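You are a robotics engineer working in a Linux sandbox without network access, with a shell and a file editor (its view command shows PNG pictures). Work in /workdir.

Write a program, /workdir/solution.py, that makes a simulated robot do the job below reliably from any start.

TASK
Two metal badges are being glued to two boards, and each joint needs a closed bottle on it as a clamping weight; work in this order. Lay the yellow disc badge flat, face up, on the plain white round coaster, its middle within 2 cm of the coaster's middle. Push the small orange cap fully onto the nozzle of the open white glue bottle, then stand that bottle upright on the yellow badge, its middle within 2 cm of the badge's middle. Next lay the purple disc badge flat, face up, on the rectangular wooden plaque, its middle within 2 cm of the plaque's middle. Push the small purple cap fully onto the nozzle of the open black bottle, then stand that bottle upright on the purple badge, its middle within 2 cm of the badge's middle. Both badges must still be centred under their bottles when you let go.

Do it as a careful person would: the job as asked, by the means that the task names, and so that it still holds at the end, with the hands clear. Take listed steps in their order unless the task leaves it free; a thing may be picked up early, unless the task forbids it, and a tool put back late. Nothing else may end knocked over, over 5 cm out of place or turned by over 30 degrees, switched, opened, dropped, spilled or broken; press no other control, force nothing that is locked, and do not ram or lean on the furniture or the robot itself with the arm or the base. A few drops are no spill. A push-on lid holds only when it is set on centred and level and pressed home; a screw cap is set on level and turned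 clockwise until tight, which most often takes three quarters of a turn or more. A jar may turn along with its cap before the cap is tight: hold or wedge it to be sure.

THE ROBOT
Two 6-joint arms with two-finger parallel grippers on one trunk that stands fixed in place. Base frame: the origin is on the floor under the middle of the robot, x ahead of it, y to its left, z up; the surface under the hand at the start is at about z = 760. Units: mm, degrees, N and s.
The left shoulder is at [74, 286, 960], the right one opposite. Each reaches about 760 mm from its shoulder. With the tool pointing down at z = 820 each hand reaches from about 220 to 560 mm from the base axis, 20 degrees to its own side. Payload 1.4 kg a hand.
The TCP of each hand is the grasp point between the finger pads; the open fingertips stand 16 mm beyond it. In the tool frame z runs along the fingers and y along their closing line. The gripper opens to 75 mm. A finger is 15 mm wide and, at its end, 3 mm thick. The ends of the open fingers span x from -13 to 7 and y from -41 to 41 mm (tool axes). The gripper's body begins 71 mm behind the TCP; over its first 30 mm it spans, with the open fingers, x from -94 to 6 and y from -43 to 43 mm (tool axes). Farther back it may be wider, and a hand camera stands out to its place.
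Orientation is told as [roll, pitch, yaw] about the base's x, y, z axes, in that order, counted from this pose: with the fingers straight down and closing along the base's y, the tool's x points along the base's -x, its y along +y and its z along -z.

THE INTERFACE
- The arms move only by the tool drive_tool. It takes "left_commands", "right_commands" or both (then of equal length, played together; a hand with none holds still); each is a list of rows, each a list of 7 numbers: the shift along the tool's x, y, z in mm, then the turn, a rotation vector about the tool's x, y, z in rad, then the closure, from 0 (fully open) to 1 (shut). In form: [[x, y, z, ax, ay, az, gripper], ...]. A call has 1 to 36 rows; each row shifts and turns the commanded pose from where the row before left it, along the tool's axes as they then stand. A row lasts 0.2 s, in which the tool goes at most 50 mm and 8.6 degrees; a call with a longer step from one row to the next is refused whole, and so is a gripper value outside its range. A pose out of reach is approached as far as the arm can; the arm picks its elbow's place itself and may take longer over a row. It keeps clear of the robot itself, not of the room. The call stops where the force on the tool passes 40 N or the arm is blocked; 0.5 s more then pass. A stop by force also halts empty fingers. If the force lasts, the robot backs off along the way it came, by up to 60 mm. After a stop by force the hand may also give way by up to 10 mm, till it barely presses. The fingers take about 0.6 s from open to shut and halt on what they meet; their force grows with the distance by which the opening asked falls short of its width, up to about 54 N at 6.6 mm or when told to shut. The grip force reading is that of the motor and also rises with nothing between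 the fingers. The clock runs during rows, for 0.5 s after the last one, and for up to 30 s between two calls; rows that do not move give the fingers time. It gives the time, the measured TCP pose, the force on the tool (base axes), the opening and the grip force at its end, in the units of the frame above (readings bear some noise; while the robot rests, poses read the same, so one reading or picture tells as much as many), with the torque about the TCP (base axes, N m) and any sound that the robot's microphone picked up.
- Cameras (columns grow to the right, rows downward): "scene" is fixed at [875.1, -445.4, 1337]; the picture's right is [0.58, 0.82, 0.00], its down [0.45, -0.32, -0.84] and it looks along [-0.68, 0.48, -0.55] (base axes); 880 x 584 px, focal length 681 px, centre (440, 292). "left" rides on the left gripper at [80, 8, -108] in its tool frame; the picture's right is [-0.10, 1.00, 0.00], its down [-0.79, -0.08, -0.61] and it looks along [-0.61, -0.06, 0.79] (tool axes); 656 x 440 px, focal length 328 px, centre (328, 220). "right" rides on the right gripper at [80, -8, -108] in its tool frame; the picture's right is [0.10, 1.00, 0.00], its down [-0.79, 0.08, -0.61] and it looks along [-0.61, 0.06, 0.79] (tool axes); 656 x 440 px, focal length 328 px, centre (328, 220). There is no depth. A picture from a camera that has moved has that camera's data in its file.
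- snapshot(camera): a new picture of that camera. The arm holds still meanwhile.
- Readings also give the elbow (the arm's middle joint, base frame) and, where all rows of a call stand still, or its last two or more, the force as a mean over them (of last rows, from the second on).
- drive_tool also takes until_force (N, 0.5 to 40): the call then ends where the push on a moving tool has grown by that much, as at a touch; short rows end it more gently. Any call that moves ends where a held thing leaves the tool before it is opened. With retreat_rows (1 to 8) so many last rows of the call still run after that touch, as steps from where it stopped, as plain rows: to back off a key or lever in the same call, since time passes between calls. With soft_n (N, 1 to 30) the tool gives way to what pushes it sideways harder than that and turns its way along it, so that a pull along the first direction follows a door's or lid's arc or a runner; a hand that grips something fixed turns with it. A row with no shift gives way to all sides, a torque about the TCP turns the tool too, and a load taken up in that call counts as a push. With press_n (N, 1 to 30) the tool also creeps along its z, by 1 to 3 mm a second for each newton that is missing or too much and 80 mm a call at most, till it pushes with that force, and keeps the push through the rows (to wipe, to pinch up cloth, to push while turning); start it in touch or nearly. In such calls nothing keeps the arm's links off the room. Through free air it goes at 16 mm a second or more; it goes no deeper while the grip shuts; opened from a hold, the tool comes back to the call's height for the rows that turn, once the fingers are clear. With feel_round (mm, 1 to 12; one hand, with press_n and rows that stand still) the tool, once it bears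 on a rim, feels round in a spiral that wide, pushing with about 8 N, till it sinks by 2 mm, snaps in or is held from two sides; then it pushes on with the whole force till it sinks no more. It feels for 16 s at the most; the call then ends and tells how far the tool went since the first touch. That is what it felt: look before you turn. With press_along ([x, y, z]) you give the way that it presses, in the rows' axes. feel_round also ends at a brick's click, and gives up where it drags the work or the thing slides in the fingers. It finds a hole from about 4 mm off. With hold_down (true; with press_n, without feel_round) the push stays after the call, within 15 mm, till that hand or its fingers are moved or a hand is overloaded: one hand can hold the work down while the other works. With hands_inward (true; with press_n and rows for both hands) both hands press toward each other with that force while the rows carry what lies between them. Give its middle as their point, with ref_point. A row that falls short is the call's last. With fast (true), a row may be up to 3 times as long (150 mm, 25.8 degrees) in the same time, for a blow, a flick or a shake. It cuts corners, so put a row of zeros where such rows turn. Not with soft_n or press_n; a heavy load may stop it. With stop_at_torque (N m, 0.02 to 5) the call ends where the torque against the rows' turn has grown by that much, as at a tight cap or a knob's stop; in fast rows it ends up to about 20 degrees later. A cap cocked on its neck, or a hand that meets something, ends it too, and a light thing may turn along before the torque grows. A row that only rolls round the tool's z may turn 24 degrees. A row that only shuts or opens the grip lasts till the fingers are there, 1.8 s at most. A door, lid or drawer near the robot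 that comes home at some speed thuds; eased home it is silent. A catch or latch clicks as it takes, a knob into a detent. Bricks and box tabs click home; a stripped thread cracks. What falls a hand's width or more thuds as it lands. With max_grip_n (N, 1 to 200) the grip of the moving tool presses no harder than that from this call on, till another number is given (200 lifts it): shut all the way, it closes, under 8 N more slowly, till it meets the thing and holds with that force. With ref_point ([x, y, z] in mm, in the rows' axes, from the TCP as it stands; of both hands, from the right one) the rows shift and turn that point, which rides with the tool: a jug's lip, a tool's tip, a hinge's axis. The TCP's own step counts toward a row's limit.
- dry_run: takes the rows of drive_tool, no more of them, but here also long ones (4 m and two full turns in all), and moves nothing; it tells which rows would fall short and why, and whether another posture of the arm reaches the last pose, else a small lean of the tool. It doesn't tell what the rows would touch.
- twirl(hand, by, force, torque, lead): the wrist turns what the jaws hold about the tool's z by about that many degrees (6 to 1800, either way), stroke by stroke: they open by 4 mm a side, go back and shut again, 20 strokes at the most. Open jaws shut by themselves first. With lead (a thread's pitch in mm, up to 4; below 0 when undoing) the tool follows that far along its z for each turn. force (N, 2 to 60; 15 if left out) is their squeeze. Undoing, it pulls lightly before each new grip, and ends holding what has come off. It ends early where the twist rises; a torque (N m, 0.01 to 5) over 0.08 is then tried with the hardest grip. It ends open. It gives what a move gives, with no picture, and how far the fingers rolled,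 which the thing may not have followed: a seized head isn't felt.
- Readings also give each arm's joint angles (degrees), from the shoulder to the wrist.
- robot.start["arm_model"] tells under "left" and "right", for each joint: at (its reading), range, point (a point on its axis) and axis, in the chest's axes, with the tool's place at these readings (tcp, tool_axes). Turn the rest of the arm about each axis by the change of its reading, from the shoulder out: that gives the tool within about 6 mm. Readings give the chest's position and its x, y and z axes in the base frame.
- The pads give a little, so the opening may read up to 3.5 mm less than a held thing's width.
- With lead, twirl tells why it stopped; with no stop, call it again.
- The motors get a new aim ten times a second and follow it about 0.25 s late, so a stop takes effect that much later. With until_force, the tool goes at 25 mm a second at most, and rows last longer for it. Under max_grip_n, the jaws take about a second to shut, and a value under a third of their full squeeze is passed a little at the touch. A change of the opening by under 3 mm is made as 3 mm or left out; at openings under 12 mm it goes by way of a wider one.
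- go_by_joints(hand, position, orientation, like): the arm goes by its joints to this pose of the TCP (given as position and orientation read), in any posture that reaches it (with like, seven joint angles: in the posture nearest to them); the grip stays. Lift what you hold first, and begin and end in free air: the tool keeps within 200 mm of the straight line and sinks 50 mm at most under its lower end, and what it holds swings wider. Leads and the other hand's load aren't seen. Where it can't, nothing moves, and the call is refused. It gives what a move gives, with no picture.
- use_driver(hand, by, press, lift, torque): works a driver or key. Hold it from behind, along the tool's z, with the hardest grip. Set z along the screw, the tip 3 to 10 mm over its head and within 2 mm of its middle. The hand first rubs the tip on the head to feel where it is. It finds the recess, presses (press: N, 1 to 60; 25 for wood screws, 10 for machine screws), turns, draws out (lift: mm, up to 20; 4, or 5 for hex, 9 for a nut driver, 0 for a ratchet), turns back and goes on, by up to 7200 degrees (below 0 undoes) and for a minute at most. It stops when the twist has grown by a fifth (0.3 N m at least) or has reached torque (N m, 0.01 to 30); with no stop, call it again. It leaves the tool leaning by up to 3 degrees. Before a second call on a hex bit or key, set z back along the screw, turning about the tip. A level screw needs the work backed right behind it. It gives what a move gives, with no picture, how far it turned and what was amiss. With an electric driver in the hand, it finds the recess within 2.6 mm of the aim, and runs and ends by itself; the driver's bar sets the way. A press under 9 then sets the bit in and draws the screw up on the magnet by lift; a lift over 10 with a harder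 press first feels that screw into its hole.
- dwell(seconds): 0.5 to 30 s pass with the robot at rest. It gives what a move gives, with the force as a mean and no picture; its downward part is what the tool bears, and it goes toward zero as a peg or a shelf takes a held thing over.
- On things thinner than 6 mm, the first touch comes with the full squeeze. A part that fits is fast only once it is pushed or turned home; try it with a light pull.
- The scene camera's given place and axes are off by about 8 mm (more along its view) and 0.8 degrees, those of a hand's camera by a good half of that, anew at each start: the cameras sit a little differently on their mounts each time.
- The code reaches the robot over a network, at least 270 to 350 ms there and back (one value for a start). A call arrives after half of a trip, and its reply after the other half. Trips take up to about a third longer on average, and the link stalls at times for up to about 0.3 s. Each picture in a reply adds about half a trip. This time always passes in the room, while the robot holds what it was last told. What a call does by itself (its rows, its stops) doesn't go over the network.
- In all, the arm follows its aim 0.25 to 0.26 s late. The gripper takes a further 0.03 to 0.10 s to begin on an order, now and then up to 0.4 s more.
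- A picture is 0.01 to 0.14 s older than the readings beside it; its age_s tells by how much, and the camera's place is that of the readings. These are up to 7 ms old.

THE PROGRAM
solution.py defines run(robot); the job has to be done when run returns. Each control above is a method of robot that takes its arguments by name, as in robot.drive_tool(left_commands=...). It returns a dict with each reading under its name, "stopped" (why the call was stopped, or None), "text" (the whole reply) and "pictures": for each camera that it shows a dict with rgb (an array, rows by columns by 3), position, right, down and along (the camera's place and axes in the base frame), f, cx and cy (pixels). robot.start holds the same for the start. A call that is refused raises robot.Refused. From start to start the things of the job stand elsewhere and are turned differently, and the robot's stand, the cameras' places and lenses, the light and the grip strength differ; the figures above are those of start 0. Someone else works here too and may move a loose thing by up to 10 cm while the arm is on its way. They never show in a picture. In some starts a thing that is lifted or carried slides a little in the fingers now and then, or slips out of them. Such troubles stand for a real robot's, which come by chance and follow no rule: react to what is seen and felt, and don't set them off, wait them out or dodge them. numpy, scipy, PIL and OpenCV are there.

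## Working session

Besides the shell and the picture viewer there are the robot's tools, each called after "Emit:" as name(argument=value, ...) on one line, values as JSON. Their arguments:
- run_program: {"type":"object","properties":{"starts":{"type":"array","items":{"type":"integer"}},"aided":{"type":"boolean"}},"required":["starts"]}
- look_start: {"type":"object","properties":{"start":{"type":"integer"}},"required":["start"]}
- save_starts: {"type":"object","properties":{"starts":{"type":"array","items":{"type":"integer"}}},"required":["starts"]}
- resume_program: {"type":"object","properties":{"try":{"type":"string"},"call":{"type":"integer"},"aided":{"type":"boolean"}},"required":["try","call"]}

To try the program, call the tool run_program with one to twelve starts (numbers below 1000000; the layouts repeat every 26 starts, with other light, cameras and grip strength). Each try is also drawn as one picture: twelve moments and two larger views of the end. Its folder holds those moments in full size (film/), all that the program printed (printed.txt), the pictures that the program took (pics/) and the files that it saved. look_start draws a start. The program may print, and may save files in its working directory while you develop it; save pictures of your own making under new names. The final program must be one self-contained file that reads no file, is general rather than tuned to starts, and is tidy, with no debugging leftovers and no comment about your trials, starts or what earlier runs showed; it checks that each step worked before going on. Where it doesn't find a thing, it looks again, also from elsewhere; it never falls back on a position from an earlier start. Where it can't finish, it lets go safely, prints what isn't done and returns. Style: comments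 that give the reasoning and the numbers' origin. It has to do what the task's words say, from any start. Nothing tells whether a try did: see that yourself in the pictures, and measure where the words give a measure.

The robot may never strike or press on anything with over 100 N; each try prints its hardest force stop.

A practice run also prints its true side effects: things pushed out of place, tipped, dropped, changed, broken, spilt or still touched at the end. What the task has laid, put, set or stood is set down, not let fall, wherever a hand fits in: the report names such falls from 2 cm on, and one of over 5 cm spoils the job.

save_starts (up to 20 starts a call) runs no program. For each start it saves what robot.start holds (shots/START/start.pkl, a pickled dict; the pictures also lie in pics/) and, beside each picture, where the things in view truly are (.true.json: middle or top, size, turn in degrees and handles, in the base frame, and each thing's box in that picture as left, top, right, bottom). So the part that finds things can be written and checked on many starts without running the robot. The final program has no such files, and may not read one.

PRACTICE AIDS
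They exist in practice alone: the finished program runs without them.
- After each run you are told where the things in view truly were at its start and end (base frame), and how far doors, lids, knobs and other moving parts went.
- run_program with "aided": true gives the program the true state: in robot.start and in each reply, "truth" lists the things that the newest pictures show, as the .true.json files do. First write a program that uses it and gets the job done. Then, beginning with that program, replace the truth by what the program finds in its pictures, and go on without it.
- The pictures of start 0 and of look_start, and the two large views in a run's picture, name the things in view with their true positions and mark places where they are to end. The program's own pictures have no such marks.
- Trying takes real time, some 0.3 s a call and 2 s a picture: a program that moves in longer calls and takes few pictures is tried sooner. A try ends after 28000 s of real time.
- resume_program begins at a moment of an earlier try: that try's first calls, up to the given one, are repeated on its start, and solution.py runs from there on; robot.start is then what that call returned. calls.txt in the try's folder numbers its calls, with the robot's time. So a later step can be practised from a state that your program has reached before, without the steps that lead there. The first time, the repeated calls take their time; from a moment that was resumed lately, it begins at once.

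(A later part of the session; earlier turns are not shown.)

```bash
cd /workdir && ls && wc -l src/*.py && cat src/a_geometry.py src/b_vision.py
```

```text
build.py
cal0.py
cal1.py
cal2.py
cal3.py
cal4.py
cams.pkl
colors.py
colors2.py
colors3.py
colors4.py
colors5.py
colors6.py
colors7.py
deaf.py
dev.py
devwrap.py
dump.py
dumps
e1.py
e2.py
e3.py
e4.py
ed.py
exp_base.py
fing.pkl
fing.py
held1.pkl
inject.py
kin.py
lags.npy
lint.py
mont.py
pics
replay.py
runs
shapecal.py
shots
show.py
solution.py
src
src_v1
src_v2
src_v3
src_v4
src_v5
src_v6
src_v6b
start0
t_301.py
t_close.py
t_dq.py
t_dry.py
t_dump.py
t_events.py
t_f2.py
t_fallen.py
t_first.py
t_fric.py
t_held.py
t_held_collect.py
t_heldview.py
t_hollow.py
t_lag.py
t_lag2.py
t_lag3.py
t_lost.py
t_ly2.py
t_lying.py
t_margin.py
t_moved.py
t_outlook.py
t_ov.py
t_pics.py
t_plaque.py
t_prof.py
t_rack.py
t_reach.py
t_rings.py
t_slide.py
t_stiff.py
t_survey.py
t_top.py
t_travel.py
t_true.py
tipdrop.py
tones.pkl
vis0.py
  272 src/a_geometry.py
  239 src/b_vision.py
  228 src/c_world.py
  244 src/d_arm.py
  275 src/e_rig.py
  514 src/f_job.py
 1772 total
"""Glue two badges to two boards and weigh each down with a closed bottle.

The arm readings are off by millimetres and degrees, far more than a 16 mm cap
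on a nozzle allows.  So every picture is matched against the outlines of the
things of the job, and one filter keeps the places of these things together
with the present error of each arm.  All moves are planned in that corrected
frame.  Units are mm, N and radians, except where a name says degrees.
"""
from collections import namedtuple
from functools import partial
from itertools import islice, product
from types import SimpleNamespace

import cv2
import numpy as np
from scipy.spatial.transform import Rotation

HANDS = ("left", "right")
UP = np.array([0.0, 0.0, 1.0])
TABLE_Z = 760.0          # given; the filter takes up what it is off by
FULL_OPENING = 75.0      # given
WORK_AREA = (170.0, 720.0, -560.0, 600.0)      # what either hand can get at: x from, x to, y from, y to
LYING, UPSIDE_DOWN = np.pi / 2, np.pi      # how far a thing that has fallen is tipped


# ------------------------------------------------------------------ geometry

def turn(vector):
    """The rotation matrix of a rotation vector."""
    angle = np.linalg.norm(vector)
    if angle < 1e-12:
        return np.eye(3)
    x, y, z = np.asarray(vector) / angle
    k = np.array([[0, -z, y], [z, 0, -x], [-y, x, 0]])
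    return np.eye(3) + np.sin(angle) * k + (1 - np.cos(angle)) * k @ k


def turn_of(matrix):
    return Rotation.from_matrix(matrix).as_rotvec()


def nearest_rotation(columns):
    return Rotation.from_matrix(np.array(columns, float).T).as_matrix()


def length(vector):
    return float(np.linalg.norm(vector))


def ramp(value, zero, one):
    return np.clip((value - zero) / (one - zero), 0, 1)


class Pose:
    """A place and its axes; `a * b` is b, given in a, as seen from outside."""

    def __init__(self, p=(0, 0, 0), axes=np.eye(3)):
        self.p, self.axes = np.array(p, float), np.array(axes, float)

    def __mul__(self, other):
        return Pose(self.p + self.axes @ other.p, self.axes @ other.axes)

    def inverse(self):
        return Pose(-self.axes.T @ self.p, self.axes.T)

    def carry(self, points):
        return np.asarray(points) @ self.axes.T + self.p

    def moved(self, shift, spin=(0, 0, 0)):
        """Shifted, and turned about its own origin, along the outer axes."""
        return Pose(self.p + shift, turn(spin) @ self.axes)

    def towards(self, other, part):
        return self.moved(part * (other.p - self.p), part * turn_of(other.axes @ self.axes.T))


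FINGERS_DOWN = np.diag([-1.0, 1.0, -1.0])     # the tool's axes at roll = pitch = yaw = 0


def level(heading):
    return np.array([np.cos(heading), np.sin(heading), 0.0])


def tool_axes(heading, lean):
    """Fingers closing level, leaning forward by `lean` along `heading`."""
    return turn(heading * UP) @ turn([0, -lean, 0]) @ FINGERS_DOWN


def lathe(*rings):
    """The corners of a convex body of revolution, from its (radius, height) rings."""
    angle = np.linspace(0, 2 * np.pi, 48, endpoint=False)
    return np.vstack([np.c_[r * np.cos(angle), r * np.sin(angle), np.full(48, z)] for r, z in rings])


def block(xs, ys, zs):
    return np.array([[x, y, z] for x in xs for y in ys for z in zs], float)


def surface_points(parts):
    """Points spread over convex parts: along the lines between any two of their corners."""
    steps = np.linspace(0, 1, 5)[:, None, None]
    points = []
    for part in parts:
        part = part[::4] if len(part) > 40 else part
        first, second = np.triu_indices(len(part), 1)
        points.append((part[first] * (1 - steps) + part[second] * steps).reshape(-1, 3))
    return 2 * np.unique(np.round(np.vstack(points) / 2), axis=0)


# ------------------------------------------------- the things and the gripper

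# Shapes as convex parts, measured from pictures, standing on z = 0.  Of the flat
# things only the top face has a clear edge; a badge's overhangs its 38 mm body.
# A bottle is a body with a shoulder, a collar and a tapering nozzle.
COLLAR_Z, NOZZLE_Z = 122.0, 144.0
CAP = lathe((7.7, 0.3), (7.7, 27))
BOTTLE = [lathe((24.1, 0), (24.1, 99.5), (10.9, 114.3)), lathe((10.9, 114.3), (10.9, COLLAR_Z))]
NOZZLE = lathe((5.5, COLLAR_Z), (5.5, 129.5), (1.9, NOZZLE_Z))
SHAPES = {
    "badge": [lathe((21.5, 4.2), (8, 5.8))],
    "coaster": [lathe((45.2, 4))],
    "plaque": [block((-64.4, 64.4), (-44.6, 44.6), (12.7,))],
    "cap": [CAP],
    "bottle": BOTTLE + [NOZZLE],
}
# (radius, height) of the rims that show as edges inside the outline, from close by
RIMS = {"badge": (), "cap": ((7.7, 0.3), (7.7, 27)), "bottle": ((24.1, 100), (10.9, 114.5), (10.9, COLLAR_Z))}
# (radius, height) of the body that can be gripped or bumped into
SIZES = {"badge": (19.0, 6.0), "coaster": (45.0, 4.0), "plaque": (79.0, 14.0),
         "cap": (8.0, 27.0), "bottle": (24.0, 149.0)}
# name: kind, colour class
THINGS = {
    "white bottle": ("bottle", "milky"), "black bottle": ("bottle", "dark"),
    "orange cap": ("cap", "orange"), "purple cap": ("cap", "purple"),
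    "yellow badge": ("badge", "yellow"), "purple badge": ("badge", "purple"),
    "coaster": ("coaster", "white"), "plaque": ("plaque", "beige"),
}

# A finger's outline as its camera sees it: (x, distance outward from the pad,
# z) in tool axes, down the outer edge to the tip and back up the far edge.
FINGER_OUTLINE = np.array([
    [6.5, 19.7, -41], [6.5, 13.0, -25], [6.5, 7.0, -10.5], [6.5, 4.9, 3], [6.5, 2.7, 15],
    [6.5, 0, 15], [-4.5, 0, 15], [-11.9, 0, 7], [-18.5, 0, -1], [-32.8, 0, -23]])
FINGERTIP = np.array([6.5, 0, 15.5])     # the corner that is lowest when the tool leans forward


def gripper_parts(opening):
    """The gripper as convex parts in tool axes: two per finger, their slide, then its body."""
    tip = block((-5, 7), (0, 3), (16,))
    knee = block((-26, 7), (0, 7), (-10,))
    root = block((-60, 7), (0, 27), (-57, -71))
    parts = [(np.vstack(part) + [0, opening / 2, 0]) * [1, side, 1]
             for side in (-1, 1) for part in ((tip, knee), (knee, root))]
    return parts + [block((-60, 7), (-62, 62), (-71, -63)), block((-94, 7), (-62, 62), (-101, -71))]


# What follows behind the gripper, with some room to spare: the camera on its stalk and the wrist.
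CAMERA_AND_WRIST = [block((62, 104), (-28, 28), (-132, -88)), block((0, 70), (-15, 15), (-140, -105)),
                    block((-88, 0), (-45, 45), (-285, -101))]


class Thing:
    def __init__(self, name, slot):
        self.name, self.slot = name, slot       # slot: where the filter keeps x, y and heading
        self.kind, self.colour = THINGS[name]
        self.radius, self.height = SIZES[self.kind]
        self.known = False                      # has a place in the filter
        self.last_seen = self.stray = None      # when it is lost: round where to search, and how far
        self.taken_from = None                  # where a hand has last taken it
        self.ruled_out = []                     # places where a close look did not find it
        self.touched = False                    # a hand has been at it, so it may have fallen over
        self.tip = 0.0                          # or LYING, or UPSIDE_DOWN
        self.floor = TABLE_Z                    # the height of what it rests on
        self.holder = None                      # the arm that holds it
        self.gripped = self.in_hand = None      # then: its pose in tool axes, after the last slide and as last seen
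        self.slide = 0.0                        # and how far it has slid in this grip
        self.cap = None                         # of a bottle: the cap that is on it
        self.bottle = None                      # of a cap: the bottle it is on

    def parts(self):
        return BOTTLE + [CAP + COLLAR_Z * UP] if self.cap else SHAPES[self.kind]

    def outline(self, view, pose):
        points, normals = view.outline([pose.carry(part) for part in self.parts()])
        # A bottle's foot is left out: the label's edge just above it is easily taken for it.
        keep = pose.inverse().carry(points)[:, 2] > (12 if self.kind == "bottle" else -1)
        return points[keep], normals[keep]

    def close_outline(self, view, pose):
        """The outline together with the near side of each rim."""
        lines = [self.outline(view, pose)]
        for radius, height in RIMS[self.kind]:
            points, normals = view.outline([pose.carry(lathe((radius, height)))])
            outward, sight = points - pose.carry(height * UP), view.pose.p - points
            near = (outward * sight).sum(1) > 0.1 * radius * np.linalg.norm(sight, axis=1)
            lines.append((points[near], normals[near]))
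        return tuple(np.vstack(arrays) for arrays in zip(*lines))

    def loose(self):
        return self.holder is None and self.bottle is None

    def top(self):
        return self.floor + (2 * self.radius if self.tip == LYING else self.height)

    def resting(self, x, y, heading, tip, floor):
        """Its pose on a floor with its middle over (x, y) and its top tipped towards the heading."""
        axes = turn(heading * UP) @ turn([0, tip, 0])
        rise = self.radius * abs(np.sin(tip)) + self.height / 2 * abs(np.cos(tip))
        return Pose([x, y, floor + rise] - axes[:, 2] * self.height / 2, axes)

    def middle(self, pose):
        return pose.carry(UP * self.height / 2)

    def in_work_area(self, places):
        """Whether it would lie mostly inside; at the near end, the floor shows beyond the table's edge."""
        return ((places - self.radius / 2 > WORK_AREA[::2]) & (places + self.radius / 2 < WORK_AREA[1::2])).all(-1)


# ---------------------------------------------------------------- kinematics

class Linkage:
    """One arm's six moving joints, from the model that the robot hands over."""

    def __init__(self, start, hand):
        model = start["arm_model"][hand]
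        self.used = [i for i, (low, high) in enumerate(model["range"]) if high > low]
        chest = Pose(start["chest position"], nearest_rotation(start["chest axes"]))
        self.rest = np.radians(model["at"])[self.used]
        self.limits = np.radians(model["range"])[self.used]
        self.points = chest.carry(model["point"])[self.used]
        self.axes = np.array(model["axis"])[self.used] @ chest.axes.T
        self.tool = chest * Pose(model["tcp"], nearest_rotation(model["tool_axes"]))

    def forward(self, angles):
        """The tool's pose, and each joint's point and axis."""
        frame, points, axes = Pose(), [], []
        for point, axis, change in zip(self.points, self.axes, angles - self.rest):
            points.append(frame.carry(point))
            axes.append(frame.axes @ axis)
            spin = turn(axis * change)
            frame = frame * Pose(point - spin @ point, spin)
        return frame * self.tool, np.array(points), np.array(axes)

    def slope(self, angles):
        """How the TCP shifts and turns per radian of each joint."""
        tool, points, axes = self.forward(angles)
        return np.vstack([np.cross(axes, tool.p - points).T, axes.T])

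    def solve(self, goal, angles=None):
        """Joint angles for a tool pose (damped least squares), or None."""
        angles = self.rest if angles is None else angles
        lever = 200.0      # weighs a radian like the shift it makes over the hand's length
        for _ in range(30):
            tool, points, axes = self.forward(angles)
            miss = np.r_[goal.p - tool.p, lever * turn_of(goal.axes @ tool.axes.T)]
            if length(miss) < 0.05:
                return angles
            slope = np.vstack([np.cross(axes, tool.p - points).T, lever * axes.T])
            step = np.linalg.solve(slope.T @ slope + min(100, 10 * length(miss)) * np.eye(6), slope.T @ miss)
            angles = np.clip(angles + step * min(1, 0.35 / np.abs(step).max()), *self.limits.T)
        return None

    def slack(self, angles):
        """How far the tightest joint is from its limit; the elbow's limit is the stretched arm."""
        return float(np.minimum(angles - self.limits[:, 0], self.limits[:, 1] - angles).min())

    def heading_to(self, point):
        return float(np.arctan2(*(point - self.points[0])[1::-1]))


class Setback(Exception):
    """A step did not work; the job is taken up again from what the cameras then show."""
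# ------------------------------------------------------------------ pictures

# From red, green and blue to brightness, red over green and green over blue.
TONES = np.float32([[0, 1, 0], [1, -1, 1], [0, 0, -1]])


def sample(image, pixels):
    """The image's values at pixel positions of any array shape."""
    grid = pixels.reshape(-1, 2).astype(np.float32)
    count = len(grid)
    grid = np.pad(grid, ((0, -count % 1024), (0, 0))).reshape(-1, 1024, 2)   # remap takes short rows only
    values = cv2.remap(image, grid, None, cv2.INTER_LINEAR, borderMode=cv2.BORDER_REPLICATE)
    return values.reshape(-1, *image.shape[2:])[:count].reshape(*pixels.shape[:-1], *image.shape[2:])


def within(polygon, pixels):
    sides = np.roll(polygon, -1, 0) - polygon
    outward = np.c_[sides[:, 1], -sides[:, 0]]
    return (pixels @ outward.T < (polygon * outward).sum(1)).all(1)


class View:
    """One picture, with the pose that its camera is believed to have had."""

    def __init__(self, picture, pose):
        self.pose, self.focal = pose, picture["f"]
        self.centre = np.array([picture["cx"], picture["cy"]]) - 0.5
        self.smooth = cv2.GaussianBlur(picture["rgb"].astype(np.float32), (0, 0), 0.7)
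        self.size = np.array(self.smooth.shape[1::-1])
        self.classes = {}

    def sort_colours(self):
        """Grade each pixel from 0 to 1 for each colour class.

        The wood of the table serves as the white balance; floor and walls are left
        out, as warm light makes them look alike.  Each ramp lies about midway
        between the measured tones of a thing and of what it could be mistaken for."""
        image = self.tones = np.log(self.smooth + 6) @ TONES      # exposure and colour cast only add constants here
        table = block(np.linspace(*WORK_AREA[:2], 6), np.linspace(*WORK_AREA[2:], 12), (TABLE_Z,))
        on_table = np.isfinite(self.cover([table], 0)[::4, ::4])
        tones = image[::4, ::4][on_table | (on_table.mean() < 0.02)]      # with next to no table in sight, all
        wood = np.array([0, 0.33, 0.64])      # its tones in average light
        for spread in (0.27, 0.2, 0.15):
            near = np.hypot(2 * (tones[:, 1] - wood[1]), tones[:, 2] - wood[2]) < spread
            wood = np.median(tones[near] if near.any() else tones, axis=0)
        light, red, yellow = np.moveaxis(image - np.float32(wood), 2, 0)
        grey = -red - yellow          # 0 for wood, 0.4 for plaque and labels, 0.75 for white
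        plain = ramp(yellow, -0.8, -0.65) * ramp(red, -0.5, -0.36) * ramp(red, 0.02, -0.04)
        pale = plain * ramp(grey, 0.13, 0.28) * ramp(light, -0.95, -0.65)
        self.classes = {
            "yellow": (ramp(yellow - 2 * red, 0.25, 0.5) * ramp(red, 0.12, 0.03) * ramp(red, -0.36, -0.26)
                       * ramp(light, -0.8, -0.5)),
            "orange": ramp(red, 0.18, 0.32) * ramp(yellow, -0.35, -0.15),
            "purple": ramp(yellow, -0.55, -0.75) * ramp(red, -0.24, -0.12) * ramp(red, 0.4, 0.28),
            "white": plain * ramp(grey, 0.45, 0.6) * ramp(light, -0.5, -0.2),
            "beige": pale * ramp(grey, 0.68, 0.56),
            "pale": pale,
            "dark": ramp(light, -0.35, -0.7) * ramp(red, 0.25, 0.12),
        }
        self.classes["milky"] = pale * (1 - self.classes["dark"])      # no pixel may speak for both bottles
        self.classes["label"] = np.maximum(pale, self.classes["dark"])
        self.classes["wood"] = ramp(np.hypot(1.5 * red, yellow), 0.42, 0.28) * ramp(light, -1.0, -0.7)

    def project(self, points):
        """Pixels and depths of points."""
        local = (points - self.pose.p) @ self.pose.axes
        depth = local[..., 2]
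        return self.focal * local[..., :2] / np.maximum(depth, 5)[..., None] + self.centre, depth

    def gradient(self, points, normals):
        """How many pixels each point's image moves along its normal per mm of shift."""
        local = (points - self.pose.p) @ self.pose.axes
        along = -(normals * local[:, :2]).sum(1) / local[:, 2]
        return (self.focal / local[:, 2:] * np.c_[normals, along]) @ self.pose.axes.T

    def cover(self, parts, margin):
        """The depth from which these convex parts hide what lies behind, per pixel."""
        cover = np.full(self.size[::-1], np.inf, np.float32)
        for part in sorted(parts, key=lambda part: -self.project(part)[1].min()):
            pixels, depth = self.project(part)
            if depth.max() > 5:
                hull = cv2.convexHull(np.clip(pixels, -2e4, 2e4).astype(np.int32))
                cv2.fillConvexPoly(cover, hull, float(depth.min()))
                cv2.polylines(cover, [hull], True, float(depth.min()), 2 * margin + 1)
        return cover

    def grazing(self):
        """A cover for the lines of sight that fall by less than 18 degrees."""
        across, down, along = self.pose.axes[2]
        x, y = ((np.arange(size) - centre) / self.focal for size, centre in zip(self.size, self.centre))
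        fall = -(across * x + down * y[:, None] + along) / np.sqrt(1 + x ** 2 + y[:, None] ** 2)
        return np.where(fall < np.sin(np.radians(18)), 0, np.inf).astype(np.float32)

    def visible(self, points, cover):
        pixels, depth = self.project(points)
        inside = ((pixels > 3) & (pixels < self.size - 4)).all(-1) & (depth > 15)
        column, row = np.moveaxis(np.clip(pixels, 0, self.size - 1).astype(int), -1, 0)
        return pixels, inside & (depth < cover[row, column])

    def outline(self, parts):
        """Points 2.5 px apart on the outline of convex parts, and its outward normals."""
        hulls = []
        for part in parts:
            pixels, depth = self.project(part)
            if depth.min() < 15:
                return np.zeros((0, 3)), np.zeros((0, 2))
            corners = cv2.convexHull(pixels.astype(np.float32), returnPoints=False)[:, 0]
            hulls.append((part[corners], pixels[corners]))
        points, normals = [], []
        for corners, pixels in hulls:
            sides = np.roll(pixels, -1, 0) - pixels
            lengths = np.linalg.norm(sides, axis=1) + 1e-9
            starts = np.r_[0, np.cumsum(lengths)]
            way = np.arange(0, starts[-1], max(2.5, starts[-1] / 300))
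            side = np.searchsorted(starts, way, side="right") - 1
            part = ((way - starts[side]) / lengths[side])[:, None]
            point = corners[side] * (1 - part) + np.roll(corners, -1, 0)[side] * part
            normal = np.c_[sides[side, 1], -sides[side, 0]] / lengths[side, None]
            outer = np.ones(len(way), bool)
            for _, other in hulls:
                if other is not pixels:
                    outer &= ~within(other, self.project(point)[0] + normal)
            points.append(point[outer])
            normals.append(normal[outer])
        return np.vstack(points), np.vstack(normals)

    def edges(self, pixels, normals, reach, dark_inside=False):
        """The offset along each normal of the best edge within reach, and its strength."""
        steps = np.arange(-reach - 1.5, reach + 1.6, 0.5)
        line = pixels[:, None] + normals[:, None] * steps[:, None]
        if dark_inside:
            profile = sample(self.smooth, line).mean(2)
            jump = (profile[:, 4:] - profile[:, :-4]) / 60
        else:
            beside = normals[:, None, ::-1] * [-1, 1]
            profile = sum(sample(self.smooth, line + k * beside) for k in (-1, 0, 1)) / 3
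            # Contrast is taken relative to the line's mean; the 60 keeps dark channels' noise down.
            profile = profile / (profile.mean(1, keepdims=True) + 60) @ TONES * [1.3, 1.6, 1.4]
            jump = np.linalg.norm(profile[:, 4:] - profile[:, :-4], axis=2)
        steps = steps[2:-2]
        best = np.clip((jump * np.exp(-0.5 * (steps / reach) ** 2)).argmax(1), 1, len(steps) - 2)
        before, peak, after = (jump[np.arange(len(best)), best + k] for k in (-1, 0, 1))
        fraction = np.clip(0.5 * (before - after) / np.minimum(before - 2 * peak + after, -1e-6), -1, 1)
        return steps[best] + 0.5 * fraction, peak


EDGE_NOISE = 1.0     # px; edges are found to 0.3 px, but neighbours err alike


def fit_outline(view, outline, guess, spread, cover, reach, dark_inside=False):
    """Move a body from its guessed pose until `outline(view, pose)` lies on edges of the picture.

    `spread` is how far it may shift (3 values) and turn (3).  The result tells
    which share of the outline is in sight and which share of that has an edge."""
    change = np.zeros(6)
    for reach in (reach, reach, 0.7 * reach, max(0.5 * reach, 2.0), 2.0, 2.0):
        pose = guess.moved(change[:3], change[3:])
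        points, normals = outline(view, pose)
        pixels, seen = view.visible(points, cover)
        if seen.sum() < 8:
            return None
        points, normals, pixels = points[seen], normals[seen], pixels[seen]
        offsets, strength = view.edges(pixels, normals, reach, dark_inside)
        gradient = view.gradient(points, normals)
        slope = np.c_[gradient, np.cross(points - pose.p, gradient)]
        step = np.zeros(6)
        for _ in range(4):
            misses = offsets - slope @ step
            weights = ramp(strength, 0.03, 0.25) / (1 + (4 * misses / reach) ** 2) / EDGE_NOISE ** 2
            stiffness = slope.T @ (slope * weights[:, None]) + np.diag(spread ** -2.0)
            step = np.linalg.solve(stiffness, slope.T @ (weights * offsets) - change / spread ** 2)
        change += step
    misses = offsets - slope @ step
    return SimpleNamespace(
        pose=guess.moved(change[:3], change[3:]), change=change, seen=seen.mean(),
        support=np.mean((np.abs(misses) < 1.0) & (strength > 0.08)),
        points=pose.inverse().carry(points), normals=normals, weights=weights,
        targets=pixels + normals * offsets[:, None])


def probes(thing, pose, camera):
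    """Points that should show the thing's colours, and points around it that should not.

    Gives (colour class, points, whether inside).  Those of a cylinder lie in the
    plane through its axis that faces the camera."""
    around = np.linspace(0, 2 * np.pi, 12, endpoint=False)
    circle = np.c_[np.cos(around), np.sin(around), 0 * around]
    if thing.kind == "plaque":
        frame = np.vstack([block((-1, -0.4, 0.4, 1), (-1, 1), (0,)), block((-1, 1), (-0.4, 0.4), (0,))])
        groups = [(thing.colour, np.vstack([frame * [55, 35, 0], frame[::2] * [30, 20, 0]]) + 14 * UP, True),
                  (thing.colour, frame * [78, 58, 0] + 7 * UP, False)]
    elif thing.kind in ("badge", "coaster"):
        radius = SHAPES[thing.kind][0][0, 0]
        groups = [(thing.colour, np.vstack([0.8 * circle, 0.45 * circle[::2]]) * radius + 4 * UP, True),
                  (thing.colour, circle * (1.1 * radius + 6) + 3 * UP, False)]
    else:
        sight = pose.inverse().carry(camera) * [1, 1, 0]
        side = np.cross(UP, sight / max(length(sight), 1e-6))

        def sheet(offsets, heights):
            return np.array([side * offset + UP * height for offset in offsets for height in heights])

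        if thing.kind == "cap":
            groups = [(thing.colour, sheet((-4.5, 0, 4.5), (3, 10, 17, 24)), True),
                      (thing.colour, np.vstack([sheet((-13, 13), (3, 10, 17, 24)), sheet((0,), (-22, 48))]), False)]
        else:
            # Both bottles wear a pale label; their own colour shows at shoulder and collar.
            groups = [("label", sheet((-17, 0, 17), (8, 30, 50, 70)), True),
                      ("pale", sheet((-18, 18), (28, 42, 56)), True),
                      (thing.colour, np.vstack([sheet((-16, 0, 16), (92, 100)), sheet((0,), (110, 118))]), True),
                      ("label", np.vstack([sheet((-31, 31), (8, 30, 50, 70, 92)), sheet((-22, 22), (140,))]), False)]
    return [(colour, pose.carry(points), inside) for colour, points, inside in groups]


def colour_scores(view, groups, shifts, cover):
    """How well the probes match when shifted by each of `shifts`: up to 1, and 0 if out of sight."""
    inner, outer = np.ones(len(shifts)), np.zeros(len(shifts))
    for colour, points, inside in groups:
        pixels, seen = view.visible(shifts[:, None] + points, cover)
        # Hidden probes count for nothing; at least half of a group has to speak.
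        mean = (sample(view.classes[colour], pixels) * seen).sum(1) / np.maximum(seen.sum(1), len(points) / 2)
        if inside:
            inner = np.minimum(inner, mean)
        else:
            outer = mean
    return inner * (1 - 0.8 * outer)


def wrong_way_round(view, pose):
    """Whether a cap shows its mouth where this pose has its closed top, or the other way round."""
    sight = pose.inverse().carry(view.pose.p)
    top_shows = sight[2] > CAP[:, 2].mean()
    end = CAP[:, 2].max() * top_shows
    pixels, seen = view.visible(pose.carry(lathe(*[(radius, end) for radius in (1.5, 3, 4.5, 6.8)])), view.robot)
    if not seen.all() or abs(sight[2] - end) < 0.4 * length(sight):
        return False
    light = np.log(sample(view.smooth, pixels).mean(1) + 6).reshape(4, -1)
    # Measured against the rim, a closed top is darker by under 0.15 and a mouth by over 0.6.
    return top_shows == (np.median(light[3]) - np.percentile(light[:3], 25) > 0.38)
```

```bash
cd /workdir && cat src/c_world.py
```

```text
# ---------------------------------------------------- what is known to be where

MOVED_AT_MOST = 130.0    # someone may move a thing by 10 cm
CLEAR_OUTLINE = 0.85     # the share of an outline that has edges; more than a look-alike can supply
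ANYWHERE = 700.0         # a search this wide covers the work area

# Offsets of the joints explain an arm's error up to a rest of this size (mm, rad),
# which is another one once the joints have turned by about POSTURE_SCALE.
POSTURE_REST = np.array([2.5] * 3 + [0.009] * 3)
POSTURE_SCALE = np.radians(50)


class World:
    """A Kalman filter over the cameras' pose errors and each thing's x, y and heading.

    A camera's error is a shift and a turn; for a hand, six joint offsets follow,
    from which its error in another posture is foreseen."""

    def __init__(self):
        self.slots = {"left": 0, "right": 12, "scene": 24}
        self.things = {name: Thing(name, 30 + 3 * i) for i, name in enumerate(THINGS)}
        self.state = np.zeros(30 + 3 * len(THINGS))
        # The scene camera is said to be off by 8 mm and 0.8 degrees.
        self.variance = np.diag(np.r_[np.zeros(24), [7.0] * 3, [0.01] * 3, [100.0, 100.0, 1.0] * len(THINGS)] ** 2)

    def add_arm(self, hand, slope):
        """A hand is said to be off by "some millimetres and mostly 2 to 6 degrees"."""
        span = slice(self.slots[hand], self.slots[hand] + 12)
        causes = np.vstack([np.eye(6), np.linalg.inv(slope)]) * ([6.0] * 3 + [0.045] * 3)
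        self.variance[span, span] = causes @ causes.T
        self.doubt(span.start, POSTURE_REST)

    def foresee(self, hand, before, after, travel, arrived=False):
        """A hand's error after its joints have turned by `travel`, given the arm's two slopes."""
        slot, keep = self.slots[hand], np.exp(-travel / POSTURE_SCALE)
        step = np.eye(len(self.state))
        step[slot:slot + 6, slot:slot + 12] = np.c_[keep * np.eye(6), after - keep * before]
        state = step @ self.state
        if arrived:
            self.state, self.variance = state, step @ self.variance @ step.T
            self.doubt(slot, POSTURE_REST * np.sqrt(1 - keep ** 2))
        return state[slot:slot + 6]

    def error(self, camera):
        return self.state[self.slots[camera]:][:6]

    def offsets(self, hand):
        return self.state[self.slots[hand] + 6:][:6]

    def corrected(self, camera, read):
        return read.moved(self.error(camera)[:3], self.error(camera)[3:])

    def doubt(self, slot, spread):
        index = np.arange(slot, slot + len(spread))
        self.variance[index, index] += np.square(spread)

    def spread(self, slot, count):
        return np.sqrt(np.diag(self.variance)[slot:slot + count])

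    def place(self, thing):
        return self.state[thing.slot:thing.slot + 2].copy()

    def heading(self, thing):
        return self.state[thing.slot + 2]

    def pose(self, thing):
        return thing.resting(*self.state[thing.slot:thing.slot + 3], thing.tip, thing.floor)

    def standing(self):
        return [thing for thing in self.things.values() if thing.known and thing.loose()]

    def obstacles(self):
        """What a hand must keep clear of; a bottle that is lost from sight may still be where it was."""
        return [thing for thing in self.things.values()
                if thing.loose() and (thing.known or thing.kind == "bottle" and thing.last_seen is not None)]

    def put(self, thing, place, heading=0.0, tip=0.0, spread=40.0):
        """Give a thing a new place, of which the filter is to know nothing else."""
        span = slice(thing.slot, thing.slot + 3)
        self.state[span] = *place, heading
        self.variance[span, :] = self.variance[:, span] = 0
        self.doubt(thing.slot, [spread, spread, 0.5])
        thing.known, thing.tip = True, tip
        thing.floor = self.floor_at(place, thing)

    def lose(self, thing, place, stray=MOVED_AT_MOST):
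        thing.known, thing.last_seen, thing.stray = False, np.array(place), stray
        self.state[thing.slot:thing.slot + 2] = place

    def reverse(self, thing):
        """Swap a thing's two ends."""
        if thing.tip == LYING:
            self.state[thing.slot + 2] += np.pi
        else:
            thing.tip = UPSIDE_DOWN - thing.tip

    def distance(self, thing, points):
        """The level distance of points from a thing's footprint; below 0 inside."""
        x, y, heading = self.state[thing.slot:thing.slot + 3]
        local = (np.asarray(points)[..., :2] - [x, y]) @ turn(heading * UP)[:2, :2]
        if thing.kind == "plaque" or thing.tip == LYING:
            beyond = np.abs(local) - ([thing.height / 2, thing.radius] if thing.tip else [65, 45])
            return np.linalg.norm(np.maximum(beyond, 0), axis=-1) + np.minimum(beyond.max(-1), 0)
        return np.linalg.norm(local, axis=-1) - thing.radius

    def carriers(self, thing):
        """What a thing may come to rest on: boards carry all else, badges carry caps and bottles."""
        kinds = {"coaster": (), "plaque": (), "badge": ("coaster", "plaque")}.get(
            thing.kind, ("coaster", "plaque", "badge"))
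        return [other for other in self.standing() if other.kind in kinds]

    def floor_at(self, places, thing):
        """The height at which a thing would rest at a place, or at each of many."""
        tops = [other.top() * (self.distance(other, places) < 0) for other in self.carriers(thing)]
        return np.max([np.full(np.shape(places)[:-1], TABLE_Z)] + tops, axis=0)

    def absorb(self, view, matches):
        """Update the filter from matched outlines, dropping from `matches` those that it doesn't believe."""
        slot, moved = self.slots[view.camera], []

        def solve(variance):
            prior, state = np.linalg.inv(variance), self.state.copy()
            for _ in range(4):
                carrier = view.read.moved(state[slot:slot + 3], state[slot + 3:slot + 6])
                view.pose = carrier * view.mount
                stiffness, pull = prior.copy(), prior @ (self.state - state)
                cost = (self.state - state) @ pull
                for thing, match in matches.items():
                    x, y, heading = state[thing.slot:thing.slot + 3]
                    points = thing.resting(x, y, heading, thing.tip, thing.floor).carry(match.points)
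                    misses = ((match.targets - view.project(points)[0]) * match.normals).sum(1)
                    gradient = view.gradient(points, match.normals)
                    slope = np.zeros((len(points), len(state)))
                    slope[:, slot:slot + 6] = -np.c_[gradient, np.cross(points - carrier.p, gradient)]
                    slope[:, thing.slot:thing.slot + 2] = gradient[:, :2]
                    if thing.kind == "plaque" or thing.tip == LYING:
                        slope[:, thing.slot + 2] = np.cross(points - [x, y, 0], gradient)[:, 2]
                    stiffness += slope.T @ (slope * match.weights[:, None])
                    pull += slope.T @ (match.weights * misses)
                    cost += match.weights @ misses ** 2
                state += np.linalg.solve(stiffness, pull)
            return cost, state, stiffness

        def freed(thing):
            variance = self.variance.copy()
            variance[thing.slot + np.arange(3), thing.slot + np.arange(3)] += np.square([60, 60, 0.5])
            return variance

        for thing in matches:
            self.doubt(thing.slot, [0.4, 0.4, 0.003])      # what the shapes are off by; keeps the filter humble
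        cost, state, stiffness = solve(self.variance)
        # A thing has been moved if letting it go explains the picture far better (5 sigma).
        # But an outline that is seen only in part has more likely caught on a false edge.
        while cost > 25 and len(moved) < len(matches):
            costs = {thing: solve(freed(thing))[0] for thing in matches if thing not in moved}
            thing = min(costs, key=costs.get)
            if cost - costs[thing] < 25:
                break
            if matches[thing].seen * matches[thing].support > 0.65:
                moved.append(thing)
                self.variance = freed(thing)
            else:
                del matches[thing]
            cost, state, stiffness = solve(self.variance)
        variance = np.linalg.inv(stiffness)
        self.state, self.variance = state, (variance + variance.T) / 2
        view.pose = self.corrected(view.camera, view.read) * view.mount

    def find(self, view, thing, cover, middle, radius, tip, floor=None):
        """Search one floor round `middle` by colour, then prove the best places by their outline.

        If no floor is given, the thing is taken to be turned and raised as it was."""
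        step = max(3.0, min(thing.radius / 3, 8.0))
        offsets = np.arange(-radius, radius + step, step)
        grid = np.stack(np.meshgrid(offsets, offsets), -1).reshape(-1, 2)
        grid = grid[np.hypot(*grid.T) <= radius + step] + middle
        grid = grid[thing.in_work_area(grid)]
        headings = [self.heading(thing)]
        if floor is None:
            floor = thing.floor
        else:
            grid = grid[self.floor_at(grid, thing) == floor]
            for place in thing.ruled_out:
                grid = grid[np.hypot(*(grid - place).T) > 12]
            if thing.kind == "plaque" or tip:
                headings = np.arange(0, 2 * np.pi if tip and thing.kind == "bottle" else np.pi, np.pi / 12)
        groups = [probes(thing, thing.resting(*middle, heading, tip, floor), view.pose.p) for heading in headings]
        # A few probes sort out most places cheaply.
        colour, points, _ = groups[0][0]
        shifts = np.c_[grid - middle, np.zeros(len(grid))]
        keep = colour_scores(view, [(colour, points[::4], True)], shifts, cover) > 0.1 if len(grid) else []
        if not np.any(keep):
            return None
        grid, shifts = grid[keep], shifts[keep]
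        scores = np.array([colour_scores(view, group, shifts, cover) for group in groups])
        best = None
        for _ in range(4):
            turned, spot = np.unravel_index(scores.argmax(), scores.shape)
            if scores[turned, spot] < (0.9 * best.colour if best and best.support > CLEAR_OUTLINE else 0.25):
                break
            # The middle of the plateau round the peak is steadier than the peak.
            near = np.hypot(*(grid - grid[spot]).T) < 1.5 * thing.radius
            place = grid[near & (scores[turned] > 0.9 * scores[turned, spot])].mean(0)
            scores[np.ix_(np.cos(np.subtract(headings, headings[turned])) > 0.5, near)] = 0
            match = self.prove(view, thing, cover, place, headings[turned], tip, 1.2 * step)
            if match and (best is None or match.merit > best.merit):
                best = match
        return best

    def prove(self, view, thing, cover, place, heading, tip, miss):
        """Fit the thing's outline at a place that is good to `miss` mm; None if it isn't there."""
        guess = thing.resting(*place, heading, tip, self.floor_at(place, thing))
        away, camera_spread = length(guess.p - view.pose.p), self.spread(self.slots[view.camera], 6)
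        tilt = camera_spread[3:5].max() + 0.005
        spread = np.array([15, 15, 1 + camera_spread[2] + away * tilt, tilt, tilt, 0.2])
        match = fit_outline(view, thing.outline, guess, spread, cover, np.clip(miss * view.focal / away, 3, 12))
        if match is None:
            return None
        match.colour = colour_scores(view, probes(thing, match.pose, view.pose.p), np.zeros((1, 3)), cover)[0]
        match.merit = match.colour * match.support ** 2 * np.sqrt(match.seen)
        match.tip, match.heading = tip, heading + match.change[5]
        match.place = (thing.middle(match.pose) if tip else match.pose.p)[:2]
        plausible = (thing.in_work_area(match.place) and (np.abs(match.change / spread) < 3.5).all()
                     and match.seen > 0.4 and match.support > 0.6)
        # Shadows and sheen spoil colours, so a clear outline needs less of them.
        return match if plausible and match.colour > (0.2 if match.support > CLEAR_OUTLINE else 0.35) else None
```

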